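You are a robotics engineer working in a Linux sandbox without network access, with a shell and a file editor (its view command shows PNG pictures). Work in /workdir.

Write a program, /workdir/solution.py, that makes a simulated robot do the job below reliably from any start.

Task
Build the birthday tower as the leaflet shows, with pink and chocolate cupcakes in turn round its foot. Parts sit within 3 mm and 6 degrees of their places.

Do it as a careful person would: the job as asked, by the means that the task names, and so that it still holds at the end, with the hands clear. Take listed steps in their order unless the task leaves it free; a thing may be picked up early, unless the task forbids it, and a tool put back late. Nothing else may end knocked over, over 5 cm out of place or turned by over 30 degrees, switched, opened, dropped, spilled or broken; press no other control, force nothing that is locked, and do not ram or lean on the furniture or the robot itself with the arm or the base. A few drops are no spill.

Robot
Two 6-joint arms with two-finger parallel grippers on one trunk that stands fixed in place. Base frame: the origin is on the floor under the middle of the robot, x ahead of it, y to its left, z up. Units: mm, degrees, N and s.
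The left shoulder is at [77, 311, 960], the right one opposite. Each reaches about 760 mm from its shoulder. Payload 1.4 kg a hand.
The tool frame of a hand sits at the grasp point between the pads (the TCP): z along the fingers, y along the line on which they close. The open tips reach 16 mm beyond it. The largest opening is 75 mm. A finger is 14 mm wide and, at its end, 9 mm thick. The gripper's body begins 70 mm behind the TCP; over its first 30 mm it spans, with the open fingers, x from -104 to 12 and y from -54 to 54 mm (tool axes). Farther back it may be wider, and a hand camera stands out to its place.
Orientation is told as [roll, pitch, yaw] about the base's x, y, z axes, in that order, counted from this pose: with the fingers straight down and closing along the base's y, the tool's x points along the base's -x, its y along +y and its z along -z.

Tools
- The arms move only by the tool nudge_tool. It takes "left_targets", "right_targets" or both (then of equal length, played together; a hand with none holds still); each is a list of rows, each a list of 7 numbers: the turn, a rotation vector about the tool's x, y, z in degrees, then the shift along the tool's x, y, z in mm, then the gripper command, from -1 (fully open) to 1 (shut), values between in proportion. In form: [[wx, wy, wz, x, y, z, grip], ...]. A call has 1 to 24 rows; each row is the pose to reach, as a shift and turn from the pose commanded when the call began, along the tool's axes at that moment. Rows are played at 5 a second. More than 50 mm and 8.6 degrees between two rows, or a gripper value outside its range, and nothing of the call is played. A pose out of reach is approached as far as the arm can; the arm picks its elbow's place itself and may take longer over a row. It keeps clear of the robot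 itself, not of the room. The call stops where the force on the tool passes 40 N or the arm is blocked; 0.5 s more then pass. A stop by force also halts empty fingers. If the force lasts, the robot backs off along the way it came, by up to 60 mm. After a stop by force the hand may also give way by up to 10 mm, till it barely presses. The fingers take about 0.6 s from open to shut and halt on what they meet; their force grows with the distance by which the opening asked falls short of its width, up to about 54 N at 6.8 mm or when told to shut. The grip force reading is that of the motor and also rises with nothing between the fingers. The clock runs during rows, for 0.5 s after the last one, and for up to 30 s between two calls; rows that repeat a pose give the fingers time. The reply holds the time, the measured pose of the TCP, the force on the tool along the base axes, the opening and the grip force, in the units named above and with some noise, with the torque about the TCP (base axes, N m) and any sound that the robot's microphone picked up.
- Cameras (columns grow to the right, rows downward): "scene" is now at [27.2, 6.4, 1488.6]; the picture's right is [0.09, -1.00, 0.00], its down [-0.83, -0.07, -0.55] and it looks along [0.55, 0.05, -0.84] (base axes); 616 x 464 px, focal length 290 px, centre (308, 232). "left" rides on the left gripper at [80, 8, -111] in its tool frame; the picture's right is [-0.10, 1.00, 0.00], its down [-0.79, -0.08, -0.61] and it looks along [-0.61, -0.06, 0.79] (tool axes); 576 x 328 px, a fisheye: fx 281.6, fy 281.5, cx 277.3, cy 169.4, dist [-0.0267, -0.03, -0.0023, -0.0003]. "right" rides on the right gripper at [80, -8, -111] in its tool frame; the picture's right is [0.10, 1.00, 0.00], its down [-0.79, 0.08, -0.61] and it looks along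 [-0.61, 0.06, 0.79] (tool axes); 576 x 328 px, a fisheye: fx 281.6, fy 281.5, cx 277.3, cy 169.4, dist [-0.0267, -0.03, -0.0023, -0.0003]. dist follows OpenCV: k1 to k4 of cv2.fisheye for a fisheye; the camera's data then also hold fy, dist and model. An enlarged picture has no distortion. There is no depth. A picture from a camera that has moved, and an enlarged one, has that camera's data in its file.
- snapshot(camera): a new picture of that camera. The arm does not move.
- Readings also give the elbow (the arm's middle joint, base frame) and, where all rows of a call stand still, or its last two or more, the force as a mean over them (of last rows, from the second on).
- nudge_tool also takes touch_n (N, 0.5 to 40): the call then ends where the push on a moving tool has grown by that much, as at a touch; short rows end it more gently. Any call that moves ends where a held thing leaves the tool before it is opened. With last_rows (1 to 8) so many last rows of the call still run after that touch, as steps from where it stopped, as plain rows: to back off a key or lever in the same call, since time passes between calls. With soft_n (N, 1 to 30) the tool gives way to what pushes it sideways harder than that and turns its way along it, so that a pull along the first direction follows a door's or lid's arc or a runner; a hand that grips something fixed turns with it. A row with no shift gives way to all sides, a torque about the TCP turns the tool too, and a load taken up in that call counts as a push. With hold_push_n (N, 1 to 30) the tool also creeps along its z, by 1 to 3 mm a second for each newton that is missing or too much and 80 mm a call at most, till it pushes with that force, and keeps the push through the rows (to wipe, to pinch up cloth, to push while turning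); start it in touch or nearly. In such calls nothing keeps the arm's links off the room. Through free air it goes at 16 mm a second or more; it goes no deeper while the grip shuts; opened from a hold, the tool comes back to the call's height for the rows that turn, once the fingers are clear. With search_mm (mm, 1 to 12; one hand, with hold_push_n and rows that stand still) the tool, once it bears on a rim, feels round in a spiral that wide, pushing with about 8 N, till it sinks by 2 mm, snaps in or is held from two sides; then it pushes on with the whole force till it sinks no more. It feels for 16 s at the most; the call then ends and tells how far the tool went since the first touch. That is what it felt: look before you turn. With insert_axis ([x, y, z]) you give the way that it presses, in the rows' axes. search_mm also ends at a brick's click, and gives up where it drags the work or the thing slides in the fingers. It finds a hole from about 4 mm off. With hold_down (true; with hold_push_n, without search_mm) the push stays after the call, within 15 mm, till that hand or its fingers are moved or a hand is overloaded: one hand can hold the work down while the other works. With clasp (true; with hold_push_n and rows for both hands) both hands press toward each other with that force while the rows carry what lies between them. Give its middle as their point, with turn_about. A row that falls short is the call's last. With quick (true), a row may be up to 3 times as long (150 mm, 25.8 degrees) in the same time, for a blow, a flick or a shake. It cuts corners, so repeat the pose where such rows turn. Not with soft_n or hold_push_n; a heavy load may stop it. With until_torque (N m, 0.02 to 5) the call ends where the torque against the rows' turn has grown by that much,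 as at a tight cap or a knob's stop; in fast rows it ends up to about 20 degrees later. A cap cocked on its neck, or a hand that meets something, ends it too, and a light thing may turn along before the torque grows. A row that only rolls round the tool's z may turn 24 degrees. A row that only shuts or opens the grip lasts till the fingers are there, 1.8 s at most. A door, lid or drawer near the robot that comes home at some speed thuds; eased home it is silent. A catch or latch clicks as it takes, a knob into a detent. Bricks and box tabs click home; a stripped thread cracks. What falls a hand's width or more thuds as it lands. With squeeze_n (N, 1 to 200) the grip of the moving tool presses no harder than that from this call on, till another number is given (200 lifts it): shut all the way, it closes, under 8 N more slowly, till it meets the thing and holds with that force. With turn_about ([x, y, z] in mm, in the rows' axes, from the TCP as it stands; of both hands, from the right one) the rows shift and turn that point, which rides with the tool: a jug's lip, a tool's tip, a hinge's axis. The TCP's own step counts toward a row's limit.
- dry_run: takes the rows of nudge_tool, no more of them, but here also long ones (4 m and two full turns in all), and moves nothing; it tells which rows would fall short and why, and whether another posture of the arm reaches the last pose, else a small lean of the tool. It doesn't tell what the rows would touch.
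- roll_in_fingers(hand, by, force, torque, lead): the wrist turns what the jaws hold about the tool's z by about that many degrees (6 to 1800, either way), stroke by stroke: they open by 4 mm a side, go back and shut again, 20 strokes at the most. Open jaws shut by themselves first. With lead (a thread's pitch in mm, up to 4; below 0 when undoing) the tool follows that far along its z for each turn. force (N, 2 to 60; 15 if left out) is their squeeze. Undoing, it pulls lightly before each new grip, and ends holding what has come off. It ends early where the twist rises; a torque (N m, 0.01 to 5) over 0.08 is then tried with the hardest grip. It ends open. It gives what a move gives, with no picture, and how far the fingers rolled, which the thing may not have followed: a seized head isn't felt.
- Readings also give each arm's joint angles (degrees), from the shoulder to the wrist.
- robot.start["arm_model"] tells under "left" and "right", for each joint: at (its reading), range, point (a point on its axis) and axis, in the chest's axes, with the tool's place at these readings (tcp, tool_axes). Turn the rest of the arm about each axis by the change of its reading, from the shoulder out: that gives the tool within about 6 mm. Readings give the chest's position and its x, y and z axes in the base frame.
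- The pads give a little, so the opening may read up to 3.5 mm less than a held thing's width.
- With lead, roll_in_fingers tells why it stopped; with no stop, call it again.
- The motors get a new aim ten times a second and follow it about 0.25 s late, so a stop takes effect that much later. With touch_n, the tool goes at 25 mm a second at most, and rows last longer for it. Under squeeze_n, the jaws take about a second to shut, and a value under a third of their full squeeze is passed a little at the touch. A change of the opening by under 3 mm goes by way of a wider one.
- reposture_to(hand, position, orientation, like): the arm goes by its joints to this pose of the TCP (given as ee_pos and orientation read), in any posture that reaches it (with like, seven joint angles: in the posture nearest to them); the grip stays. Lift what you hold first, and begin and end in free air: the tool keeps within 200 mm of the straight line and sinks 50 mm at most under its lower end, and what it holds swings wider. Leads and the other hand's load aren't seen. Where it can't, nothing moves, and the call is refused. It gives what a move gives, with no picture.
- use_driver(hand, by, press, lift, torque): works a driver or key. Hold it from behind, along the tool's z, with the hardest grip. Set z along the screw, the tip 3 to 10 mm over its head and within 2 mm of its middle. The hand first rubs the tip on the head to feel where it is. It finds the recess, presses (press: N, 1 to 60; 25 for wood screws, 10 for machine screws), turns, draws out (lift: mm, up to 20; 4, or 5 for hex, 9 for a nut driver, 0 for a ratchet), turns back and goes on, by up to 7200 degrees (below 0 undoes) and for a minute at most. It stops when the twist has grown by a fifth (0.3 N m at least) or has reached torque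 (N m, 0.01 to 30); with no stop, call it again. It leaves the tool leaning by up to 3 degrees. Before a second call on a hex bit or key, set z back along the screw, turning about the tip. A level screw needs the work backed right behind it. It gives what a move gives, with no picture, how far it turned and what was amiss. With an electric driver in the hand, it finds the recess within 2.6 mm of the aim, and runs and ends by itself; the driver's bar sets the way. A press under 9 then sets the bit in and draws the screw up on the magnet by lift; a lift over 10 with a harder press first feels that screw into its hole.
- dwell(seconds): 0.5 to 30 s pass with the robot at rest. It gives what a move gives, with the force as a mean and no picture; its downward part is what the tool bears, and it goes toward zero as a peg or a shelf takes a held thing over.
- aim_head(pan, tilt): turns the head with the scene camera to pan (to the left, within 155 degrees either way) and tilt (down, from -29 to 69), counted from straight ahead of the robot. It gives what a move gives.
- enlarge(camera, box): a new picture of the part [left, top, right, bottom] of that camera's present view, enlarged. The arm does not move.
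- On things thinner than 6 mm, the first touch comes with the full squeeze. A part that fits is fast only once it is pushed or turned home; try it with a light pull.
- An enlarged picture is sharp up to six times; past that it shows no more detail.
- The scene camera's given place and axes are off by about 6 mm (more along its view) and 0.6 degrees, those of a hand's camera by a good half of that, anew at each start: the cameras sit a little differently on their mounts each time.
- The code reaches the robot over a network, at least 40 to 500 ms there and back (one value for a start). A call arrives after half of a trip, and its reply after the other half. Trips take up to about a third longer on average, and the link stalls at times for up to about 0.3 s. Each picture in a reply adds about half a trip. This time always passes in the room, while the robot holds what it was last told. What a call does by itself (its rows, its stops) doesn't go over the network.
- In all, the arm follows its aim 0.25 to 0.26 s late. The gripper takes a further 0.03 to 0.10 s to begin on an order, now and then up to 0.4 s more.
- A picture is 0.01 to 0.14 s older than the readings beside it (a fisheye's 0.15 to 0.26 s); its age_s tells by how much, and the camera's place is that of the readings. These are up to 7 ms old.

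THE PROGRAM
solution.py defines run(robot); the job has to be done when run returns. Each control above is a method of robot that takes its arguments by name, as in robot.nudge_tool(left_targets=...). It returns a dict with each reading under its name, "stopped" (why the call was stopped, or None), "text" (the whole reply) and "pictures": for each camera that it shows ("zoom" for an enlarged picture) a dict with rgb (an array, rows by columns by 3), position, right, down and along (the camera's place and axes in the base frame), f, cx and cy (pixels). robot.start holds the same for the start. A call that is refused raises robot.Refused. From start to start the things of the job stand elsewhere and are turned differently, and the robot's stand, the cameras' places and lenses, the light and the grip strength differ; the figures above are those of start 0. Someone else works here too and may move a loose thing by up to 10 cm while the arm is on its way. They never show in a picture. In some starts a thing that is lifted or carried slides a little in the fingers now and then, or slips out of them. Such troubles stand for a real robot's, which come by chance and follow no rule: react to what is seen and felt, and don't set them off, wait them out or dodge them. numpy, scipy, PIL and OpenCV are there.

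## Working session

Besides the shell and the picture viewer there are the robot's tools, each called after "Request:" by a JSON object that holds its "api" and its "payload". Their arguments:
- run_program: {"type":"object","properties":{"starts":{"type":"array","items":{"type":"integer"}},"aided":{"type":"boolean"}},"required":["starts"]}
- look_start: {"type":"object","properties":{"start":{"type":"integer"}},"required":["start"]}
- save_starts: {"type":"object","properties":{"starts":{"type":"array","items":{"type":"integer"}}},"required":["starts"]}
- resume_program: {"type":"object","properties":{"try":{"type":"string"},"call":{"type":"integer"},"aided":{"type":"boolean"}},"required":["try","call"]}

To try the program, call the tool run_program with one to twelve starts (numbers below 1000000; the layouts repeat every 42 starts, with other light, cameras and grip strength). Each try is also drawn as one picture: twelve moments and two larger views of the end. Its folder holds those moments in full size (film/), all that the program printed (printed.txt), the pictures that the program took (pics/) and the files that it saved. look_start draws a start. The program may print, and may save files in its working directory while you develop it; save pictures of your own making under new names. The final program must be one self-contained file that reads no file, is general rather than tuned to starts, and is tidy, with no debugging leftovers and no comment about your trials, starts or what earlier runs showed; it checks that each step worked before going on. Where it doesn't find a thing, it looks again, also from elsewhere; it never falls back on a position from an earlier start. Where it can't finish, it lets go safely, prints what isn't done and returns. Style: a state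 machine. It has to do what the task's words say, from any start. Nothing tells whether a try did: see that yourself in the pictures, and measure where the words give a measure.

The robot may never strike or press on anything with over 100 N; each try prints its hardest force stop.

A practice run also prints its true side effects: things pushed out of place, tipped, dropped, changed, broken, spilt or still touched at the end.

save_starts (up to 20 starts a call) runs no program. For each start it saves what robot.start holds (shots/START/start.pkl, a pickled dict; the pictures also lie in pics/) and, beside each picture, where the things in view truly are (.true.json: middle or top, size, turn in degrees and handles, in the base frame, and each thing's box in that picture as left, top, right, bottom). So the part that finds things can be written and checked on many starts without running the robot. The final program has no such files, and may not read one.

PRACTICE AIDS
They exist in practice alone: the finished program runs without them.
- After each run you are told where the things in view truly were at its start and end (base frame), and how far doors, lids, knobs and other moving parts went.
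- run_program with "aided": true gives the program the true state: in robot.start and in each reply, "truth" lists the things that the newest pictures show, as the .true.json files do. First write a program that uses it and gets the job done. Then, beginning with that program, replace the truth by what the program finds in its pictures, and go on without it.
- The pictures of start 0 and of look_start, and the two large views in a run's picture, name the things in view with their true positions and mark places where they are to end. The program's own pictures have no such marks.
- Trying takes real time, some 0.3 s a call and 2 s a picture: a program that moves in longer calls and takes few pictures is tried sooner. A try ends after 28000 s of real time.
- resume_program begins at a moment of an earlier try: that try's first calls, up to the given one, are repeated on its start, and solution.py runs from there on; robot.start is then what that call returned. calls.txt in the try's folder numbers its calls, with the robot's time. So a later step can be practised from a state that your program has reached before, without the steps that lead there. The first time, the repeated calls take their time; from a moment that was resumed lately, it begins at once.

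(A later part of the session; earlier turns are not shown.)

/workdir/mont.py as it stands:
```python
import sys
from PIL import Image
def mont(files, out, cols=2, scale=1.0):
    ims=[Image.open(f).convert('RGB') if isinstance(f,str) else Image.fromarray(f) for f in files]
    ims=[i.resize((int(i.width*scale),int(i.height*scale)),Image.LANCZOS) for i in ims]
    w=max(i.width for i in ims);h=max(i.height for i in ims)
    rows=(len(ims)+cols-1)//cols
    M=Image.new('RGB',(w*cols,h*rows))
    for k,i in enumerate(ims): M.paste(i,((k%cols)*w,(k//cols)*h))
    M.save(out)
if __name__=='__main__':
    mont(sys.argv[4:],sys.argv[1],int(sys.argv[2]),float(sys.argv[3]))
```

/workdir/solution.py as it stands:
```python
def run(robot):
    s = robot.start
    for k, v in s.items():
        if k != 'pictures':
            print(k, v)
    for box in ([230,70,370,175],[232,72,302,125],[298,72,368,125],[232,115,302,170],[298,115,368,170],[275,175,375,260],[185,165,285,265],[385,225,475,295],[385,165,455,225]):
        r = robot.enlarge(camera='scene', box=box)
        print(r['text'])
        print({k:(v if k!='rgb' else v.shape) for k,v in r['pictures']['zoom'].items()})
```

View /workdir/tmp/a.png

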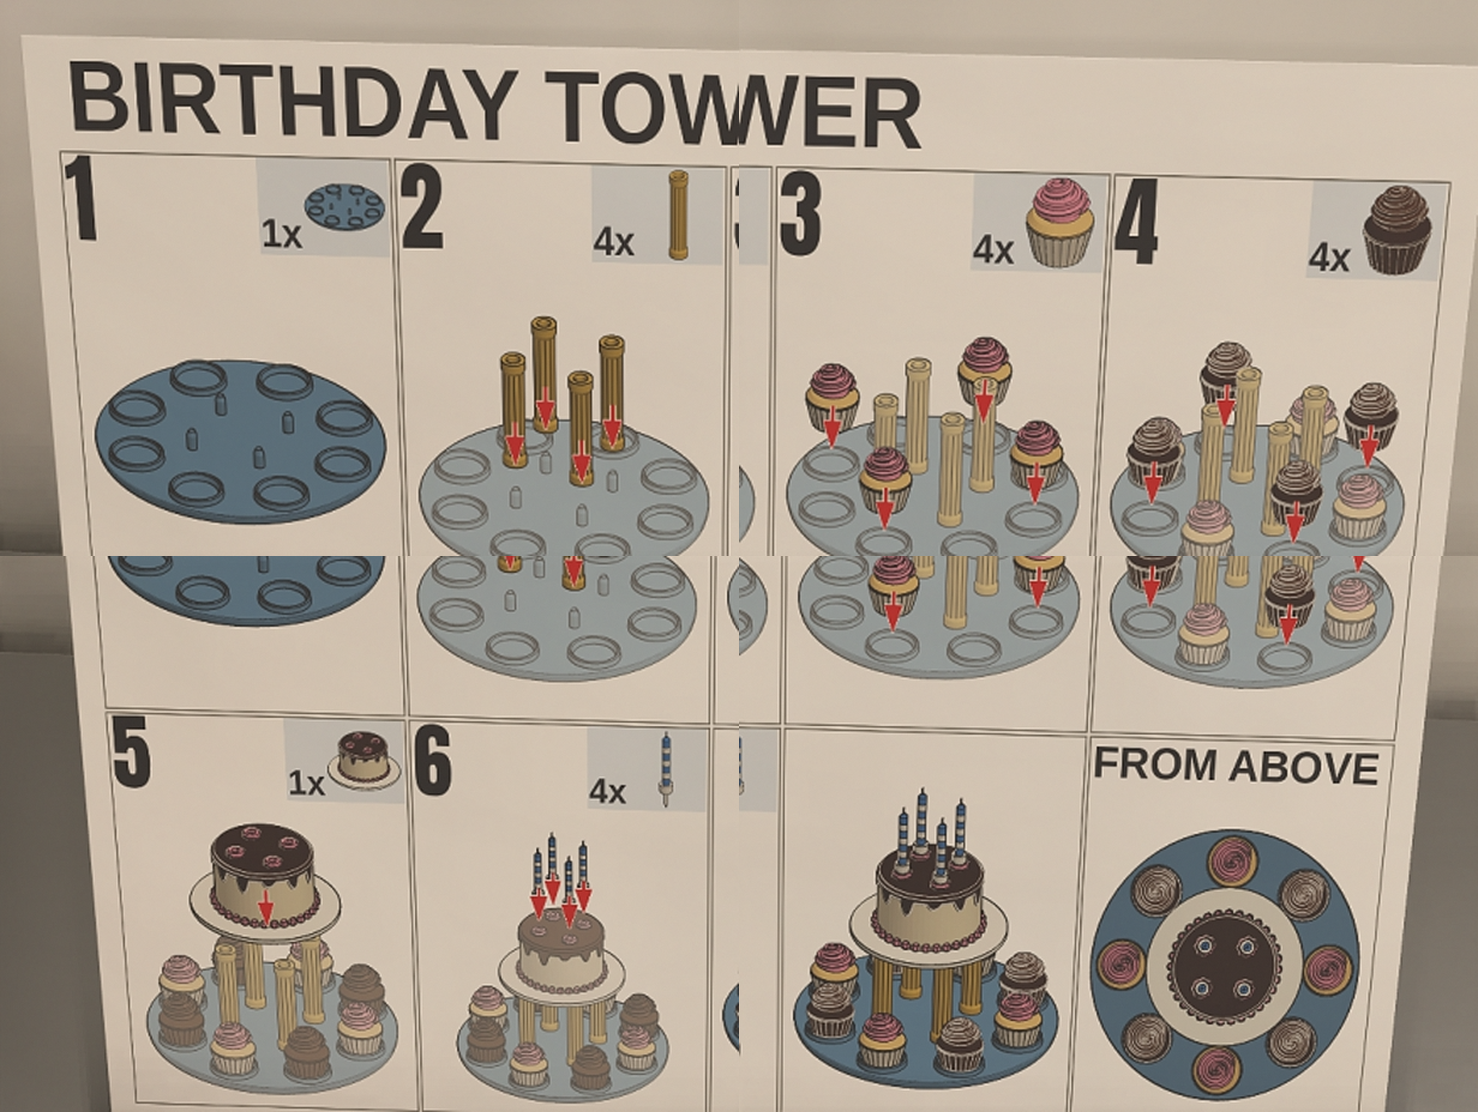

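View /workdir/tmp/b.png

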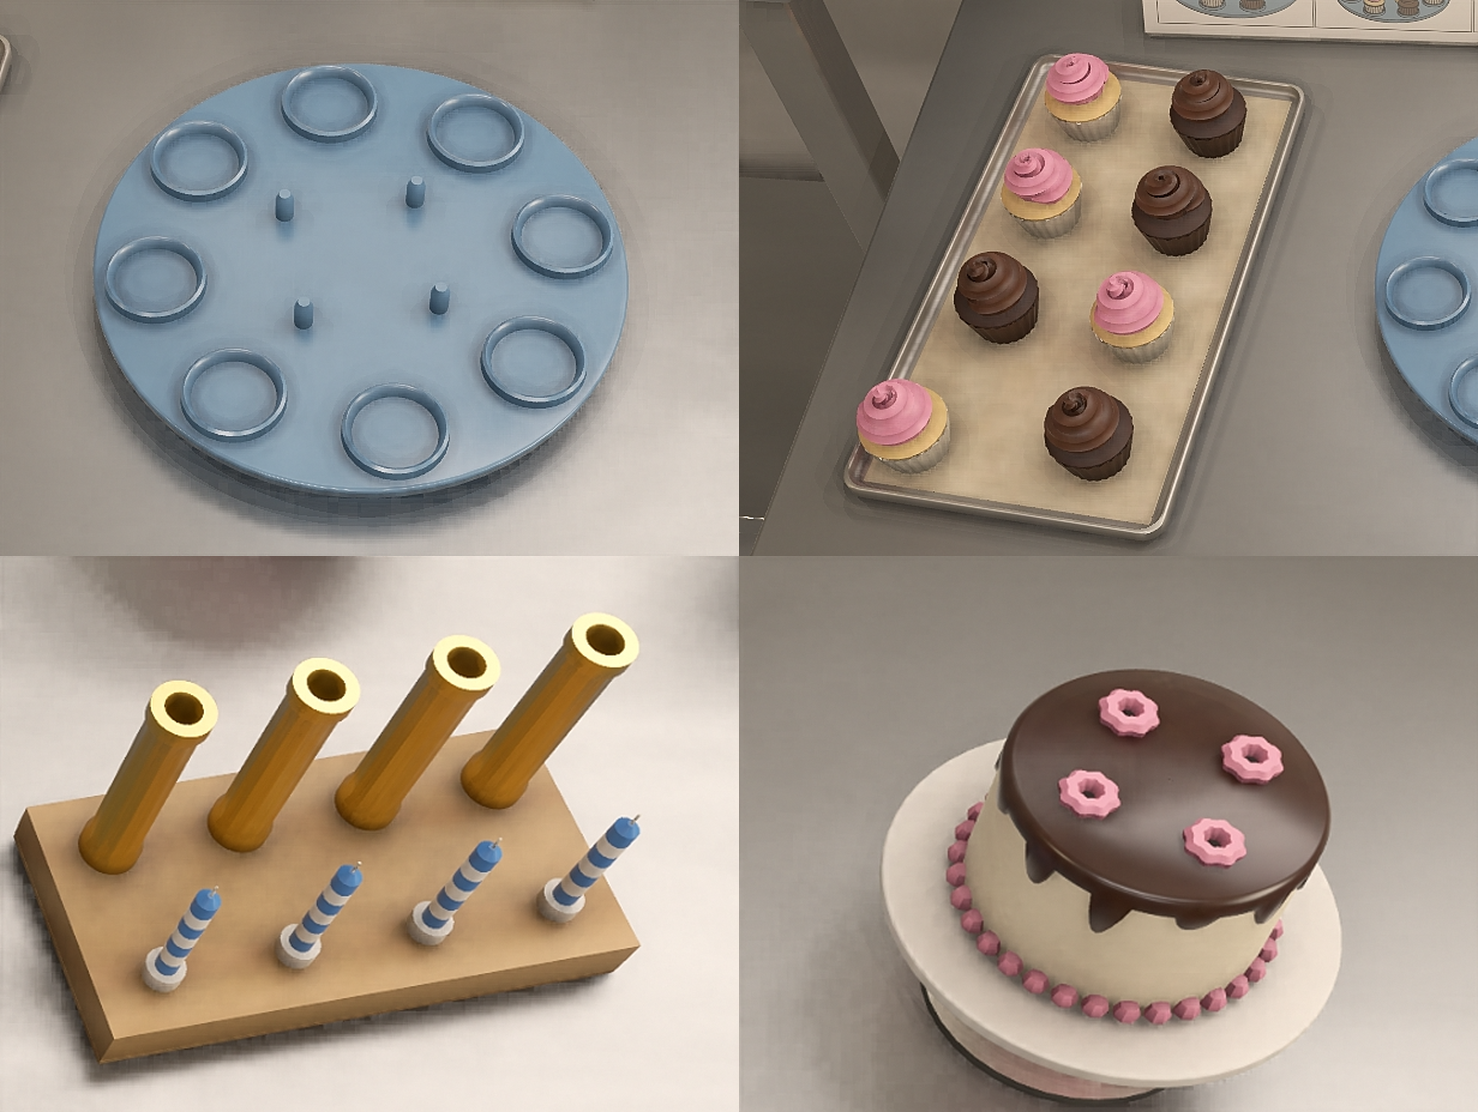

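```bash
cd /workdir; python3 - <<'EOF'
import pickle, json, numpy as np
from mont import mont
ims=[]
for s in range(20):
    d=pickle.load(open(f'shots/{s}/start.pkl','rb'))
    ims.append(d['pictures']['scene']['rgb'][40:340])
    T={}
    for cam in ('scene','left','right'):
        for t in json.load(open(f'shots/{s}/pics/000_{cam}.true.json'))['things']:
            T[(t['name'],tuple(t['centre']))]=t
    print(s, d['head pan, tilt'], d['chest position'], d['pictures']['scene']['position'], d['pictures']['scene']['f'], d['left_ee_pos'], d['right_ee_pos'])
    names={}
    for (n,c),t in T.items(): names.setdefault(n,[]).append(t)
    for n,l in names.items():
        print('   ',n,len(l),np.mean([t['centre'] for t in l],0).round(),l[0]['size'],l[0]['yaw'],l[0]['foot_top_z'], [k for k in l[0] if k not in('name','centre','size','yaw','tilt','foot_top_z','box')])
mont(ims[:10],'tmp/a.png',2,1.1);mont(ims[10:],'tmp/b.png',2,1.1)
EOF
```

```text
0 [5.0, 56.7] [0.0, -0.1, 959.9] [  27.2    6.4 1488.6] 290.3 [264.4, 458.8, 1024.3] [261.7, -465.6, 965.8]
    blue tower stand 1 [583.   4. 759.] [256.0, 256.0, 38.0] -78.0 [740.0, 778.0] []
    pink cupcake 4 [574. 319. 769.] [46.0, 46.0, 51.0] 49.0 [744.0, 795.0] []
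    chocolate cupcake 4 [572. 275. 769.] [46.0, 46.0, 51.0] 42.0 [744.0, 795.0] []
    gold pillar 4 [ 453. -279.  809.] [20.0, 20.0, 95.0] -75.0 [762.0, 857.0] []
    striped candle 3 [ 399. -269.  786.] [14.0, 14.0, 83.0] -75.0 [745.0, 828.0] []
1 [-11.0, 60.9] [0.1, 0.0, 960.1] [  21.2  -13.  1483.4] 276.0 [265.7, 60.2, 968.9] [323.5, -225.1, 968.3]
    blue tower stand 1 [373. -45. 759.] [256.0, 256.0, 38.0] -13.0 [740.0, 778.0] []
    pink cupcake 4 [431. 262. 769.] [46.0, 46.0, 51.0] -3.0 [744.0, 795.0] []
    chocolate cupcake 4 [426. 212. 769.] [46.0, 46.0, 51.0] 44.0 [744.0, 795.0] []
    gold pillar 4 [ 354. -332.  809.] [20.0, 20.0, 95.0] -100.0 [762.0, 857.0] []
    striped candle 3 [ 309. -300.  786.] [14.0, 14.0, 83.0] -100.0 [745.0, 828.0] []
2 [12.9, 59.1] [0.2, 0.0, 959.9] [  23.    15.8 1485.6] 230.3 [299.6, 144.8, 963.5] [308.4, -123.5, 998.4]
    blue tower stand 1 [477.  53. 759.] [256.0, 256.0, 38.0] -81.0 [740.0, 778.0] []
    pink cupcake 4 [495. 384. 769.] [46.0, 46.0, 51.0] -89.0 [744.0, 795.0] []
    chocolate cupcake 4 [487. 328. 769.] [46.0, 46.0, 51.0] -14.0 [744.0, 795.0] []
    gold pillar 4 [ 410. -226.  809.] [20.0, 20.0, 95.0] -85.0 [762.0, 857.0] []
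    striped candle 3 [ 358. -206.  786.] [14.0, 14.0, 83.0] -85.0 [745.0, 828.0] []
3 [-3.9, 51.9] [0.1, 0.0, 959.8] [  32.7   -5.3 1495. ] 305.2 [290.0, 417.7, 997.7] [355.7, -233.8, 968.6]
    blue tower stand 1 [496. -82. 759.] [256.0, 256.0, 38.0] 86.0 [740.0, 778.0] []
    pink cupcake 4 [514. 214. 769.] [46.0, 46.0, 51.0] 150.0 [744.0, 795.0] []
    chocolate cupcake 4 [524. 154. 769.] [46.0, 46.0, 51.0] 52.0 [744.0, 795.0] []
    gold pillar 4 [ 401. -366.  809.] [20.0, 20.0, 95.0] -94.0 [762.0, 857.0] []
    striped candle 3 [ 353. -338.  786.] [14.0, 14.0, 83.0] -94.0 [745.0, 828.0] []
4 [2.6, 54.3] [-0.0, 0.3, 960.1] [  30.2    3.4 1491.8] 308.5 [247.4, 479.9, 965.6] [276.2, -440.6, 965.4]
    blue tower stand 1 [528.  56. 759.] [256.0, 256.0, 38.0] 8.0 [740.0, 778.0] []
    pink cupcake 4 [534. 374. 769.] [46.0, 46.0, 51.0] -7.0 [744.0, 795.0] []
    chocolate cupcake 4 [525. 330. 769.] [46.0, 46.0, 51.0] 40.0 [744.0, 795.0] []
    gold pillar 4 [ 454. -242.  809.] [20.0, 20.0, 95.0] -94.0 [762.0, 857.0] []
    striped candle 3 [ 406. -215.  786.] [14.0, 14.0, 83.0] -94.0 [745.0, 828.0] []
5 [-3.4, 52.7] [0.2, 0.1, 959.9] [  33.5   -4.7 1491.6] 301.1 [250.2, 477.6, 962.6] [308.1, -125.8, 963.2]
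    blue tower stand 1 [495.  41. 759.] [256.0, 256.0, 38.0] -85.0 [740.0, 778.0] []
    pink cupcake 4 [472. 343. 769.] [46.0, 46.0, 51.0] 0.0 [744.0, 795.0] []
    chocolate cupcake 4 [486. 307. 769.] [46.0, 46.0, 51.0] 59.0 [744.0, 795.0] []
    gold pillar 4 [ 408. -263.  809.] [20.0, 20.0, 95.0] -106.0 [762.0, 857.0] []
    striped candle 3 [ 367. -226.  786.] [14.0, 14.0, 83.0] -106.0 [745.0, 828.0] []
6 [-5.9, 54.3] [-0.0, 0.1, 959.9] [  29.8   -7.9 1491.8] 316.3 [262.8, 465.7, 967.0] [308.0, -125.5, 968.0]
    blue tower stand 1 [531.  29. 759.] [256.0, 256.0, 38.0] 91.0 [740.0, 778.0] []
    pink cupcake 4 [494. 321. 769.] [46.0, 46.0, 51.0] 1.0 [744.0, 795.0] []
    chocolate cupcake 4 [500. 282. 769.] [46.0, 46.0, 51.0] 48.0 [744.0, 795.0] []
    gold pillar 4 [ 400. -300.  809.] [20.0, 20.0, 95.0] -96.0 [762.0, 857.0] []
    striped candle 3 [ 353. -271.  786.] [14.0, 14.0, 83.0] -96.0 [745.0, 828.0] []
7 [-8.6, 56.5] [0.1, -0.1, 960.0] [  27.   -11.1 1488.9] 230.2 [280.0, 439.5, 967.7] [242.9, -483.8, 993.8]
    blue tower stand 1 [505. -45. 759.] [256.0, 256.0, 38.0] 90.0 [740.0, 778.0] []
    pink cupcake 4 [552. 277. 769.] [46.0, 46.0, 51.0] 8.0 [744.0, 795.0] []
    chocolate cupcake 4 [564. 234. 769.] [46.0, 46.0, 51.0] 55.0 [744.0, 795.0] []
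    gold pillar 4 [ 482. -361.  809.] [20.0, 20.0, 95.0] -94.0 [762.0, 857.0] []
    striped candle 3 [ 433. -333.  786.] [14.0, 14.0, 83.0] -94.0 [745.0, 828.0] []
8 [-4.8, 52.8] [-0.0, 0.0, 959.9] [  31.6   -6.5 1493.7] 268.8 [279.8, 439.4, 966.0] [244.7, -486.3, 1011.3]
    blue tower stand 1 [629. -53. 759.] [256.0, 256.0, 38.0] -175.0 [740.0, 778.0] []
    pink cupcake 4 [571. 232. 769.] [46.0, 46.0, 51.0] 1.0 [744.0, 795.0] []
    chocolate cupcake 4 [566. 188. 769.] [46.0, 46.0, 51.0] 81.0 [744.0, 795.0] []
    gold pillar 4 [ 494. -318.  809.] [20.0, 20.0, 95.0] -86.0 [762.0, 857.0] []
    striped candle 3 [ 443. -298.  786.] [14.0, 14.0, 83.0] -86.0 [745.0, 828.0] []
9 [-7.5, 48.7] [0.0, 0.0, 960.1] [  35.3  -10.6 1499.4] 317.1 [277.7, 442.0, 967.3] [244.1, -479.5, 1009.1]
    blue tower stand 1 [563. -50. 759.] [256.0, 256.0, 38.0] 8.0 [740.0, 778.0] []
    pink cupcake 4 [578. 271. 769.] [46.0, 46.0, 51.0] 79.0 [744.0, 795.0] []
    chocolate cupcake 4 [573. 229. 769.] [46.0, 46.0, 51.0] -31.0 [744.0, 795.0] []
    gold pillar 4 [ 514. -320.  809.] [20.0, 20.0, 95.0] -78.0 [762.0, 857.0] []
    striped candle 3 [ 460. -307.  786.] [14.0, 14.0, 83.0] -78.0 [745.0, 828.0] []
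10 [5.3, 50.4] [0.1, 0.1, 960.1] [  34.     7.5 1497.1] 262.5 [229.1, 503.0, 991.7] [291.2, -420.1, 966.4]
    blue tower stand 1 [482.  95. 759.] [256.0, 256.0, 38.0] 175.0 [740.0, 778.0] []
    pink cupcake 4 [511. 408. 769.] [46.0, 46.0, 51.0] 3.0 [744.0, 795.0] []
    chocolate cupcake 4 [510. 366. 769.] [46.0, 46.0, 51.0] -101.0 [744.0, 795.0] []
    gold pillar 4 [ 398. -199.  809.] [20.0, 20.0, 95.0] -103.0 [762.0, 857.0] []
    striped candle 3 [ 355. -164.  786.] [14.0, 14.0, 83.0] -103.0 [745.0, 828.0] []
11 [-8.4, 64.7] [-0.3, 0.1, 959.9] [  16.9   -9.3 1479. ] 284.6 [267.3, 458.1, 987.7] [260.7, -468.7, 1006.3]
    blue tower stand 1 [493.  18. 759.] [256.0, 256.0, 38.0] -96.0 [740.0, 778.0] []
    pink cupcake 4 [527. 288. 769.] [46.0, 46.0, 51.0] 0.0 [744.0, 795.0] []
    chocolate cupcake 4 [530. 250. 769.] [46.0, 46.0, 51.0] -90.0 [744.0, 795.0] []
    gold pillar 4 [ 461. -299.  809.] [20.0, 20.0, 95.0] -98.0 [762.0, 857.0] []
    striped candle 3 [ 415. -268.  786.] [14.0, 14.0, 83.0] -98.0 [745.0, 828.0] []
12 [-2.2, 53.1] [-0.2, -0.0, 959.9] [  31.4   -3.  1493.3] 244.6 [263.7, 459.0, 962.4] [262.3, -466.8, 1014.7]
    blue tower stand 1 [515.  13. 759.] [256.0, 256.0, 38.0] -93.0 [740.0, 778.0] []
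    pink cupcake 4 [526. 282. 769.] [46.0, 46.0, 51.0] -20.0 [744.0, 795.0] []
    chocolate cupcake 4 [528. 231. 769.] [46.0, 46.0, 51.0] 46.0 [744.0, 795.0] []
    gold pillar 4 [ 466. -289.  809.] [20.0, 20.0, 95.0] -116.0 [762.0, 857.0] []
    striped candle 3 [ 431. -246.  786.] [14.0, 14.0, 83.0] -116.0 [745.0, 828.0] []
13 [-10.2, 52.9] [-0.0, -0.2, 959.9] [  30.6  -13.7 1493.7] 319.8 [296.3, 413.3, 962.3] [365.5, -238.5, 963.1]
    blue tower stand 1 [ 452. -115.  759.] [256.0, 256.0, 38.0] -95.0 [740.0, 778.0] []
    pink cupcake 4 [481. 220. 769.] [46.0, 46.0, 51.0] 0.0 [744.0, 795.0] []
    chocolate cupcake 4 [480. 174. 769.] [46.0, 46.0, 51.0] 47.0 [744.0, 795.0] []
    gold pillar 4 [ 384. -366.  809.] [20.0, 20.0, 95.0] -93.0 [762.0, 857.0] []
    striped candle 3 [ 335. -340.  786.] [14.0, 14.0, 83.0] -93.0 [745.0, 828.0] []
14 [8.2, 59.1] [0.1, -0.0, 960.0] [  23.9   10.  1485.6] 296.7 [234.5, 492.4, 1002.2] [287.3, -428.2, 986.5]
    blue tower stand 1 [524. 103. 759.] [256.0, 256.0, 38.0] -88.0 [740.0, 778.0] []
    pink cupcake 4 [539. 404. 769.] [46.0, 46.0, 51.0] 8.0 [744.0, 795.0] []
    chocolate cupcake 4 [545. 362. 769.] [46.0, 46.0, 51.0] 55.0 [744.0, 795.0] []
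    gold pillar 4 [ 463. -219.  809.] [20.0, 20.0, 95.0] -95.0 [762.0, 857.0] []
    striped candle 3 [ 415. -191.  786.] [14.0, 14.0, 83.0] -95.0 [745.0, 828.0] []
15 [0.1, 55.0] [-0.0, 0.0, 959.9] [2.9500e+01 2.0000e-01 1.4908e+03] 255.4 [317.1, 102.7, 969.1] [293.4, -157.2, 988.5]
    blue tower stand 1 [529.  12. 759.] [256.0, 256.0, 38.0] -11.0 [740.0, 778.0] []
    pink cupcake 4 [521. 327. 769.] [46.0, 46.0, 51.0] 1.0 [744.0, 795.0] []
    chocolate cupcake 4 [516. 289. 769.] [46.0, 46.0, 51.0] 68.0 [744.0, 795.0] []
    gold pillar 4 [ 374. -289.  809.] [20.0, 20.0, 95.0] -91.0 [762.0, 857.0] []
    striped candle 3 [ 324. -265.  786.] [14.0, 14.0, 83.0] -91.0 [745.0, 828.0] []
16 [-19.7, 59.0] [0.0, -0.0, 960.0] [  20.6  -23.9 1485.7] 280.2 [296.8, 407.6, 966.4] [217.5, -513.2, 966.6]
    blue tower stand 1 [ 503. -110.  759.] [256.0, 256.0, 38.0] 86.0 [740.0, 778.0] []
    pink cupcake 4 [524. 180. 769.] [46.0, 46.0, 51.0] 0.0 [744.0, 795.0] []
    chocolate cupcake 4 [523. 134. 769.] [46.0, 46.0, 51.0] 47.0 [744.0, 795.0] []
    gold pillar 4 [ 448. -404.  809.] [20.0, 20.0, 95.0] -93.0 [762.0, 857.0] []
    striped candle 3 [ 399. -377.  786.] [14.0, 14.0, 83.0] -93.0 [745.0, 828.0] []
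17 [-9.2, 52.0] [-0.0, -0.1, 960.0] [  31.7  -12.6 1494.9] 246.5 [266.7, 460.2, 983.7] [346.2, -182.4, 963.8]
    blue tower stand 1 [540.  -2. 759.] [256.0, 256.0, 38.0] -92.0 [740.0, 778.0] []
    pink cupcake 4 [545. 300. 769.] [46.0, 46.0, 51.0] 82.0 [744.0, 795.0] []
    chocolate cupcake 4 [548. 262. 769.] [46.0, 46.0, 51.0] -116.0 [744.0, 795.0] []
    gold pillar 4 [ 427. -294.  809.] [20.0, 20.0, 95.0] -93.0 [762.0, 857.0] []
    striped candle 3 [ 378. -268.  786.] [14.0, 14.0, 83.0] -93.0 [745.0, 828.0] []
18 [-11.1, 66.0] [-0.0, -0.2, 959.7] [  14.7  -11.9 1477.6] 312.6 [279.8, 436.2, 965.9] [297.5, -149.9, 1008.9]
    blue tower stand 1 [527. -52. 759.] [256.0, 256.0, 38.0] -8.0 [740.0, 778.0] []
    pink cupcake 4 [501. 253. 769.] [46.0, 46.0, 51.0] -4.0 [744.0, 795.0] []
    chocolate cupcake 4 [496. 213. 769.] [46.0, 46.0, 51.0] 43.0 [744.0, 795.0] []
    gold pillar 4 [ 408. -331.  809.] [20.0, 20.0, 95.0] -99.0 [762.0, 857.0] []
    striped candle 3 [ 362. -299.  786.] [14.0, 14.0, 83.0] -99.0 [745.0, 828.0] []
19 [-14.1, 64.9] [0.0, 0.2, 960.0] [  15.5  -15.5 1478.8] 246.8 [279.3, 440.8, 1006.8] [290.4, -163.2, 1009.8]
    blue tower stand 1 [410. -48. 759.] [256.0, 256.0, 38.0] -15.0 [740.0, 778.0] []
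    pink cupcake 4 [518. 258. 769.] [46.0, 46.0, 51.0] 31.0 [744.0, 795.0] []
    chocolate cupcake 4 [523. 224. 769.] [46.0, 46.0, 51.0] 48.0 [744.0, 795.0] []
    gold pillar 4 [ 412. -330.  809.] [20.0, 20.0, 95.0] -102.0 [762.0, 857.0] []
    striped candle 3 [ 368. -296.  786.] [14.0, 14.0, 83.0] -102.0 [745.0, 828.0] []
```

View /workdir/tmp/a.png

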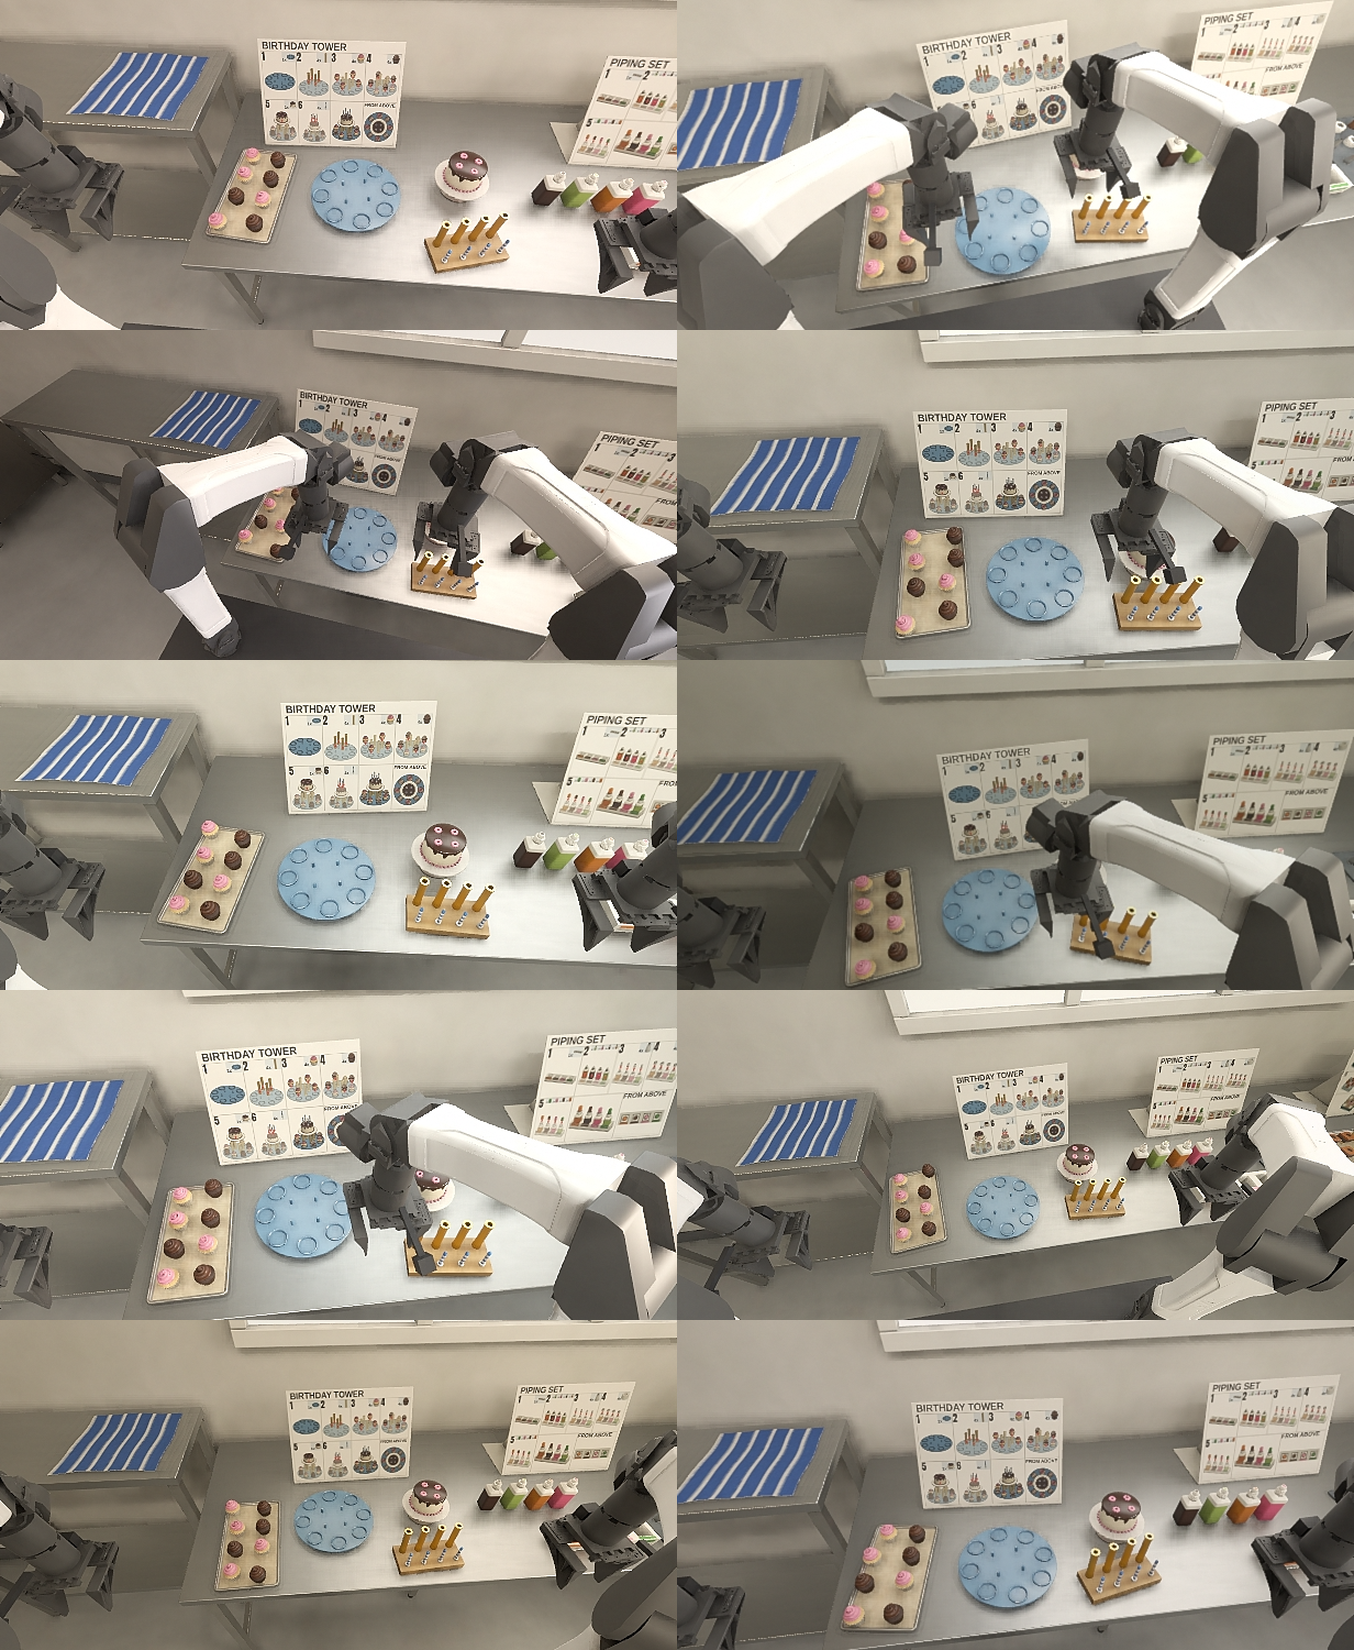

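View /workdir/tmp/b.png

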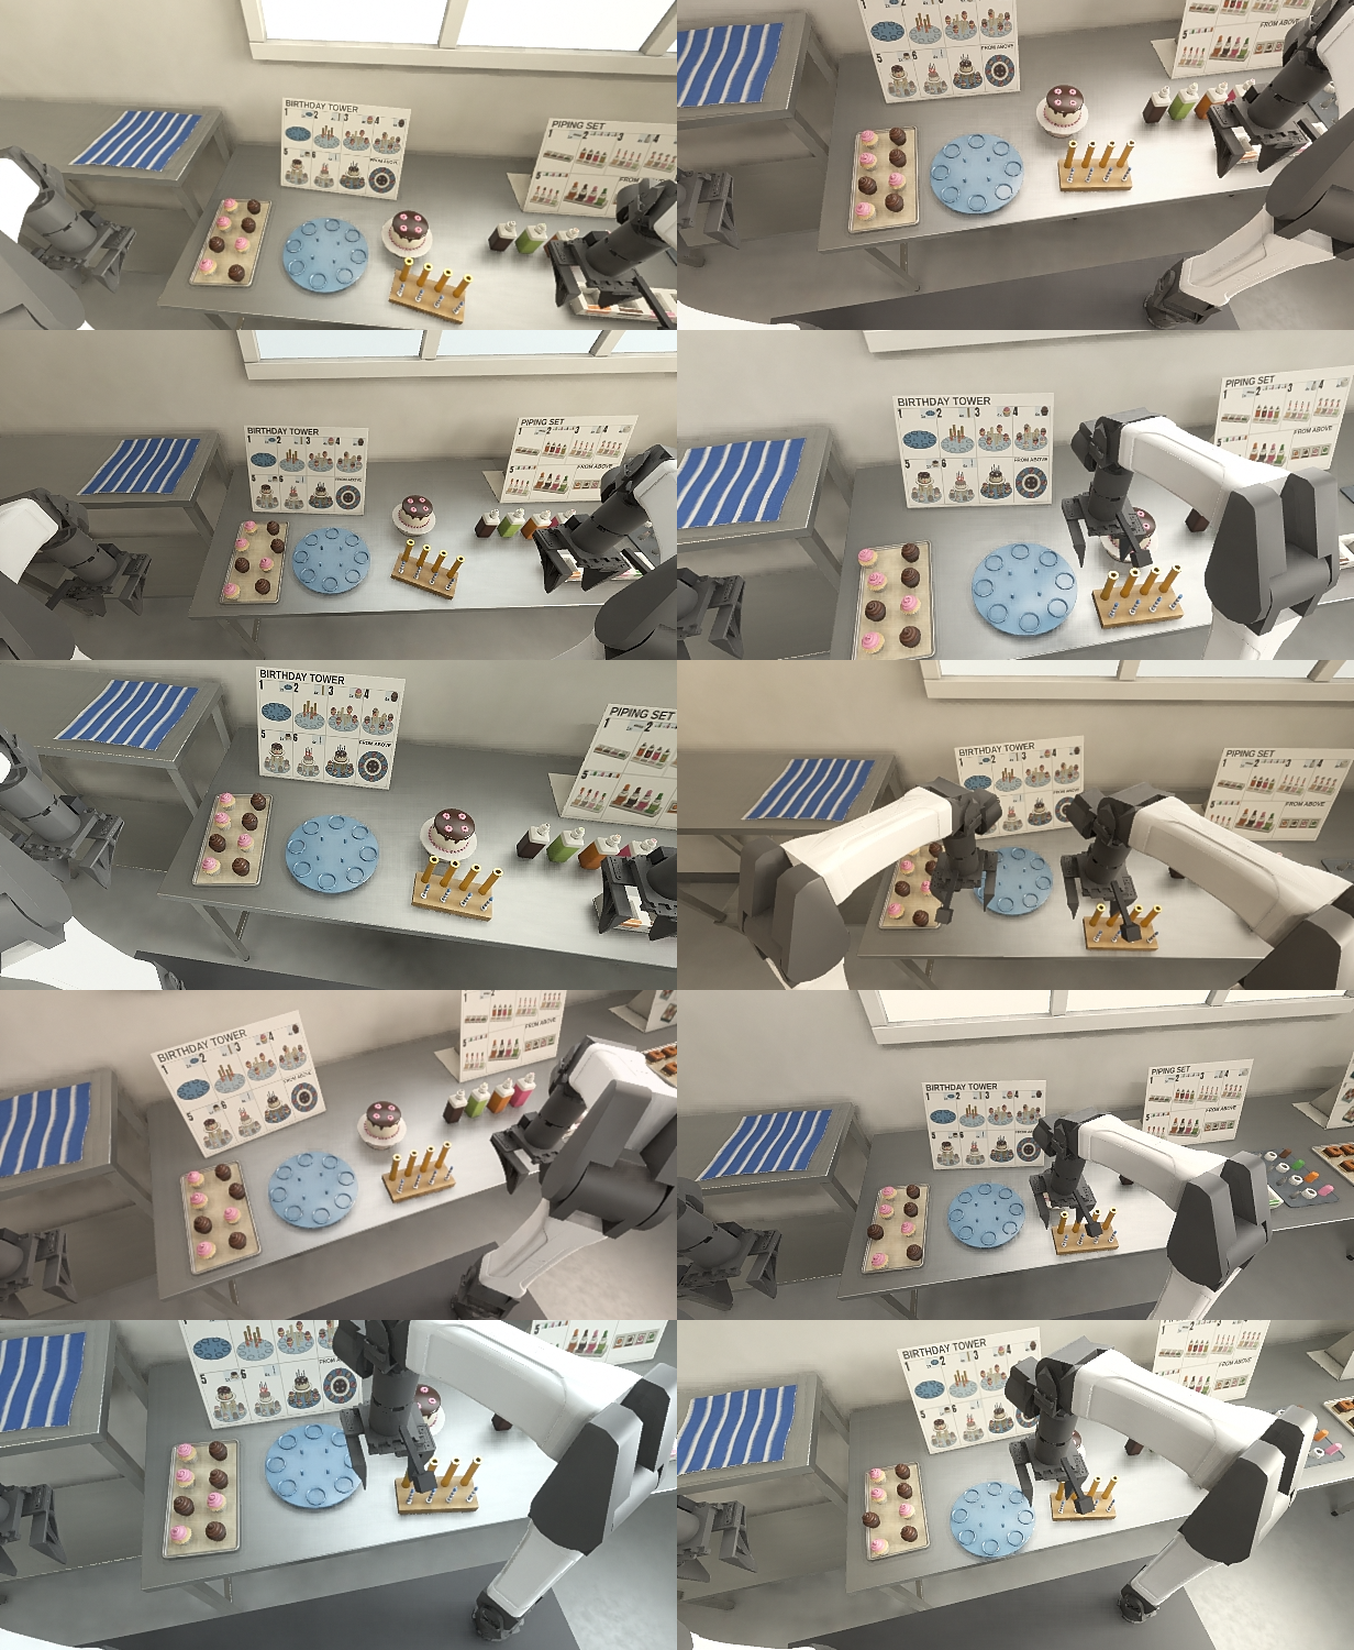

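```bash
cd /workdir; mkdir -p src; cat > src/base0.py <<'EOF'
import time, pickle
import numpy as np, cv2
from scipy.spatial.transform import Rotation as Rot
DOWN = np.diag([-1.0, 1.0, -1.0])
def rv(v): return Rot.from_rotvec(np.asarray(v,float), degrees=True).as_matrix()
def tov(R): return Rot.from_matrix(R).as_rotvec(degrees=True)
def from_rpy(o): return Rot.from_euler('xyz', o, degrees=True).as_matrix() @ DOWN
def to_rpy(R): return Rot.from_matrix(R @ DOWN).as_euler('xyz', degrees=True)
def lean(yaw, pitch, roll=0):
    "fingers lean outward (away from the camera side) by pitch, heading yaw"
    return rv([0,0,yaw]) @ rv([0,-pitch,0]) @ DOWN @ rv([0,0,roll])
class Kin:
    def __init__(s, m, chest=(0,0,960)):
        k=[0,1,3,4,5,6]
        s.at=np.array(m['at'])[k]; s.rng=np.array(m['range'])[k]
        s.pt=np.array(m['point'])[k]+chest; s.ax=np.array(m['axis'])[k]; s.ax/=np.linalg.norm(s.ax,axis=1)[:,None]
        s.tcp=np.array(m['tcp'])+chest
        s.R=Rot.from_matrix(np.array(m['tool_axes']).T).as_matrix()
    def fk(s,q):
        R=np.eye(3);t=np.zeros(3);P=[];A=[]
        for i in range(6):
            P.append(R@s.pt[i]+t);A.append(R@s.ax[i])
            Q=cv2.Rodrigues(s.ax[i]*np.radians(q[i]-s.at[i]))[0]
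            t=t+R@(s.pt[i]-Q@s.pt[i]);R=R@Q
        return R@s.tcp+t,R@s.R,np.array(P),np.array(A)
    def ik(s,p,R,q0=None,it=60):
        q=np.array(q0 if q0 is not None else [0,40,0,0,90,0],float)
        if q0 is None:
            q[2]=70;q[3]=45
            q[0]=np.degrees(np.arctan2(p[1]-s.pt[0][1],p[0]-s.pt[0][0]))*s.ax[0][2]
        for _ in range(it):
            c,Rc,P,A=s.fk(q)
            e=np.r_[p-c,200*cv2.Rodrigues(R@Rc.T)[0].ravel()]
            if np.abs(e).max()<0.05:break
            J=np.vstack([np.cross(A,c-P).T,200*A.T])
            d=np.degrees(np.linalg.solve(J.T@J+25*np.eye(6),J.T@e))
            d*=min(1,20/np.abs(d).max())
            q=np.clip(q+d,s.rng[:,0],s.rng[:,1])
        return q,np.linalg.norm(e)
class Arm:
    def __init__(s,robot,side,log):
        s.r=robot;s.side=side;s.log=log;s.take(robot.start);s.cp=s.p.copy();s.cR=s.R.copy();s.grip=-1
        s.kin=Kin(robot.start['arm_model'][side]) if 'arm_model' in robot.start else None
    def take(s,r):
        s.last=r;s.p=np.array(r[s.side+'_ee_pos']);s.R=from_rpy(r[s.side+'_orientation'])
        s.q=np.array(r[s.side+'_joint angles'])[[0,1,3,4,5,6]]
    def go(s,p=None,R=None,grip=None,step=40,turn=7,hold=0,**kw):
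        p=s.cp if p is None else np.array(p,float);R=s.cR if R is None else R
        if grip is not None:s.grip=grip
        n=max(1,int(np.ceil(max(np.linalg.norm(p-s.cp)/step,np.linalg.norm(tov(s.cR.T@R))/turn))))
        while n>0:
            k=min(n,24-hold);d=s.cR.T@(p-s.cp);w=tov(s.cR.T@R)
            rows=[[*map(float,w*i/n),*map(float,d*i/n),s.grip] for i in range(1,k+1)]
            rows+=[rows[-1]]*hold
            t=time.time()
            r=s.r.nudge_tool(**{s.side+'_targets':rows},**kw)
            s.cp=s.cp+s.cR@d*k/n;s.cR=s.cR@rv(w*k/n);n-=k
            s.take(r)
            s.log.append(dict({a:b for a,b in r.items() if a!='pictures'},side=s.side,cp=s.cp.copy(),cR=s.cR.copy()))
            print(s.side,'t',r['time'],'cmd',s.cp.round(1),'err',(s.p-s.cp).round(1),tov(s.R@s.cR.T).round(1),'F',r[s.side+'_force'],'gap',r[s.side+'_finger_gap'],r['stopped'],list(r.get('pictures',{})),round(time.time()-t,1))
            if r['stopped']:break
        return r
EOF
cat > reach.py <<'EOF'
exec(open('src/base0.py').read())
d=pickle.load(open('shots/0/start.pkl','rb'))
K=Kin(d['arm_model']['right'])
for z in (790,850,950):
  print('z',z,' rows pitch, cols yaw relative to radial; max radial reach')
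  print('    ',*['%5d'%y for y in range(0,181,15)])
  for pitch in (-60,-45,-30,-15,0,15,30,45,60):
    row=[]
    for yaw in range(0,181,15):
        best=0;q=None
        for r in range(350,780,10):
            qq,e=K.ik(np.array([60+r,-300,z]),lean(yaw,pitch),q,it=40)
            if e<1: best=r;q=qq
            elif best:break
        row.append(best)
    print('%4d'%pitch,*['%5d'%y for y in row])
EOF
time python3 reach.py
cat src/base0.py > solution.py; cat >> solution.py <<'EOF'
def run(robot):
    log=[]
    R=Arm(robot,'right',log)
    r=R.go([330,-300,1000],lean(20,10))
    print(r['text'])
    r=R.go([480,-60,900],lean(30,20))
    r=robot.dwell(seconds=1);print(r['text'])
    p=R.cp.copy()
    for d in ([1,0,0],[2,0,0],[3,0,0],[4,0,0],[6,0,0],[8,0,0],[6,0,0],[4,0,0],[2,0,0],[0,0,0],[0,2,0],[0,4,0],[0,6,0],[0,4,0],[0,2,0],[0,0,0],[0,0,2],[0,0,4],[0,0,8],[0,0,12],[0,0,16],[0,0,12],[0,0,8],[0,0,4],[0,0,0]):
        R.go(p+d)
    r=robot.snapshot(camera='right');print(r['text'])
    r=robot.enlarge(camera='right',box=[150,20,420,200]);print(r['text'], {k:v for k,v in r['pictures']['zoom'].items() if k!='rgb'})
    print(robot.dry_run(right_targets=[[0,0,0,-300,0,0,-1]]))
    print([a for a in dir(robot) if not a.startswith('_')])
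    pickle.dump(log,open('log.pkl','wb'))
EOF
```

```text
z 790  rows pitch, cols yaw relative to radial; max radial reach
         0    15    30    45    60    75    90   105   120   135   150   165   180
 -60     0     0     0     0     0   350   450   540   620     0     0     0     0
 -45     0     0     0     0   360   420   490   550   610     0     0     0     0
 -30     0   350   360   390   420   460   510   550   600     0     0     0     0
 -15   420   420   430   450   470   490   520   550   580     0     0     0     0
   0   480   490   490   500   500   520   530   540   550     0     0     0     0
  15   550   550   540   540   540   530   530   520     0     0     0     0     0
  30   610   610   600   590   570   550   520   500     0     0     0     0     0
  45   670   670   650   630   600   550   510     0     0     0     0     0     0
  60   720   710   700   670   620   560   470     0     0     0     0     0     0
z 850  rows pitch, cols yaw relative to radial; max radial reach
         0    15    30    45    60    75    90   105   120   135   150   165   180
 -60     0     0     0     0     0     0   430   550   620     0     0     0     0
 -45     0     0     0     0     0   400   480   550   610     0     0     0     0
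 -30     0     0     0   360   400   450   500   550   590     0     0     0     0
 -15   400   400   410   430   450   480   510   540   570     0     0     0     0
   0   470   470   480   480   490   500   510   520   530     0     0     0     0
  15   540   530   530   530   520   520   510   500     0     0     0     0     0
  30   600   600   590   580   560   530   510   470     0     0     0     0     0
  45   660   660   640   620   590   540   490     0     0     0     0     0     0
  60   720   710   690   660   620   550     0     0     0     0     0     0     0
z 950  rows pitch, cols yaw relative to radial; max radial reach
         0    15    30    45    60    75    90   105   120   135   150   165   180
 -60     0     0     0     0     0     0     0   530   620     0     0     0     0
 -45     0     0     0     0     0     0   410   520   590     0     0     0     0
 -30     0     0     0     0     0   370   440   510   560     0     0     0     0
 -15     0     0     0     0   370   410   450   490   530     0     0     0     0
   0   410   410   420   420   430   440   450   470   480     0     0     0     0
  15   500   490   490   490   480   470   450   430     0     0     0     0     0
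  30   570   560   550   540   520   490   440   370     0     0     0     0     0
  45   640   630   610   590   550   500   400     0     0     0     0     0     0
  60   700   690   670   640   590   510     0     0     0     0     0     0     0
real	3m10.462s
user	3m5.886s
sys	0m0.504s
```

Request:
{"api": "run_program", "payload": {"starts": [0], "aided": true}}

```text
start 0: the program ran to its end; ended at 25 s after 31 calls; force stops 0; side effects: none; picture: runs/003_start0/film.png
truly, at the start (base frame, mm): blue tower stand middle [583.0, 4.0, 759.0], turned -78.0 degrees; pink cupcake middle [454.0, 364.0, 769.0], turned 49.0 degrees; chocolate cupcake middle [457.0, 266.0, 769.0], turned 42.0 degrees; pink cupcake middle [533.0, 259.0, 769.0], turned 89.0 degrees; chocolate cupcake middle [540.0, 337.0, 769.0], turned 136.0 degrees; pink cupcake middle [616.0, 330.0, 769.0], turned -177.0 degrees; chocolate cupcake middle [609.0, 252.0, 769.0], turned -130.0 degrees; pink cupcake middle [691.0, 323.0, 769.0], turned -83.0 degrees; chocolate cupcake middle [684.0, 245.0, 769.0], turned -36.0 degrees; gold pillar middle [435.0, -209.0, 809.0], turned -75.0 degrees; striped candle middle [386.0, -222.0, 786.0], turned -75.0 degrees; gold pillar middle [447.0, -256.0, 809.0], turned -75.0 degrees; striped candle middle [399.0, -269.0, 786.0], turned -75.0 degrees; gold pillar middle [459.0, -302.0, 809.0], turned -75.0 degrees; striped candle middle [411.0, -315.0, 786.0], turned -75.0 degrees; gold pillar middle [472.0, -349.0, 809.0], turned -75.0 degrees
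truly, at the end (base frame, mm): blue tower stand middle [583.0, 4.0, 759.0], turned -78.0 degrees; pink cupcake middle [454.0, 364.0, 769.0], turned 49.0 degrees; chocolate cupcake middle [457.0, 266.0, 769.0], turned 42.0 degrees; pink cupcake middle [533.0, 259.0, 769.0], turned 89.0 degrees; chocolate cupcake middle [540.0, 337.0, 769.0], turned 136.0 degrees; pink cupcake middle [616.0, 330.0, 769.0], turned -177.0 degrees; chocolate cupcake middle [609.0, 252.0, 769.0], turned -130.0 degrees; pink cupcake middle [691.0, 323.0, 769.0], turned -83.0 degrees; chocolate cupcake middle [684.0, 245.0, 769.0], turned -36.0 degrees; gold pillar middle [435.0, -209.0, 809.0], turned -75.0 degrees; striped candle middle [386.0, -222.0, 786.0], turned -75.0 degrees; gold pillar middle [447.0, -256.0, 809.0], turned -75.0 degrees; striped candle middle [399.0, -269.0, 786.0], turned -75.0 degrees; gold pillar middle [459.0, -302.0, 809.0], turned -75.0 degrees; striped candle middle [411.0, -315.0, 786.0], turned -75.0 degrees; gold pillar middle [472.0, -349.0, 809.0], turned -75.0 degrees
ow 1 (row 1: the arm can't take that pose from this posture; short by 245.0 mm and 0.0 degrees; no clear posture reaches the last pose from here)", 'truth': [{'name': 'blue tower stand', 'centre': [583.0, 4.0, 759.0], 'size': [256.0, 256.0, 38.0], 'yaw': -78.0, 'tilt': 0, 'foot_top_z': [740.0, 778.0]}, {'name': 'pink cupcake', 'centre': [454.0, 364.0, 769.0], 'size': [46.0, 46.0, 51.0], 'yaw': 49.0, 'tilt': 0, 'foot_top_z': [744.0, 795.0]}, {'name': 'chocolate cupcake', 'centre': [457.0, 266.0, 769.0], 'size': [46.0, 46.0, 51.0], 'yaw': 42.0, 'tilt': 0, 'foot_top_z': [744.0, 795.0]}, {'name': 'pink cupcake', 'centre': [533.0, 259.0, 769.0], 'size': [46.0, 46.0, 51.0], 'yaw': 89.0, 'tilt':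 0, 'foot_top_z': [744.0, 795.0]}, {'name': 'chocolate cupcake', 'centre': [540.0, 337.0, 769.0], 'size': [46.0, 46.0, 51.0], 'yaw': 136.0, 'tilt': 0, 'foot_top_z': [744.0, 795.0]}, {'name': 'pink cupcake', 'centre': [616.0, 330.0, 769.0], 'size': [46.0, 46.0, 51.0], 'yaw': -177.0, 'tilt': 0, 'foot_top_z': [744.0, 795.0]}, {'name': 'chocolate cupcake', 'centre': [609.0, 252.0, 769.0], 'size': [46.0, 46.0, 51.0], 'yaw': -130.0, 'tilt': 0, 'foot_top_z': [744.0, 795.0]}, {'name': 'pink cupcake', 'centre': [691.0, 323.0, 769.0], 'size': [46.0, 46.0, 51.0], 'yaw': -83.0, 'tilt': 0, 'foot_top_z': [744.0, 795.0]}, {'name': 'chocolate cupcake', 'centre': [684.0, 245.0, 769.0], 'size': [46.0, 46.0, 51.0], 'yaw': -36.0, 'tilt': 0, 'foot_top_z': [744.0, 795.0]}, {'name': 'gold pillar', 'centre': [435.0, -209.0, 809.0], 'size': [20.0, 20.0, 95.0], 'yaw': -75.0, 'tilt': 0, 'foot_top_z': [762.0, 857.0]}, {'name': 'striped candle', 'centre': [386.0, -222.0, 786.0], 'size': [14.0, 14.0, 83.0], 'yaw': -75.0, 'tilt': 0, 'foot_top_z': [745.0, 828.0]}, {'name': 'gold pillar', 'centre': [447.0, -256.0, 809.0], 'size': [20.0, 20.0, 95.0], 'yaw': -75.0, 'tilt': 0, 'foot_top_z': [762.0, 857.0]}, {'name': 'striped candle', 'centre': [399.0, -269.0, 786.0], 'size': [14.0, 14.0, 83.0], 'yaw': -75.0, 'tilt': 0, 'foot_top_z': [745.0, 828.0]}, {'name': 'gold pillar', 'centre': [459.0, -302.0, 809.0], 'size': [20.0, 20.0, 95.0], 'yaw': -75.0, 'tilt': 0, 'foot_top_z': [762.0, 857.0]}, {'name': 'striped candle', 'centre': [411.0, -315.0, 786.0], 'size': [14.0, 14.0, 83.0], 'yaw': -75.0, 'tilt': 0, 'foot_top_z': [745.0, 828.0]}, {'name': 'gold pillar', 'centre': [472.0, -349.0, 809.0], 'size': [20.0, 20.0, 95.0], 'yaw': -75.0, 'tilt': 0, 'foot_top_z': [762.0, 857.0]}], 'pictures': {}}
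['Refused', 'start']
```

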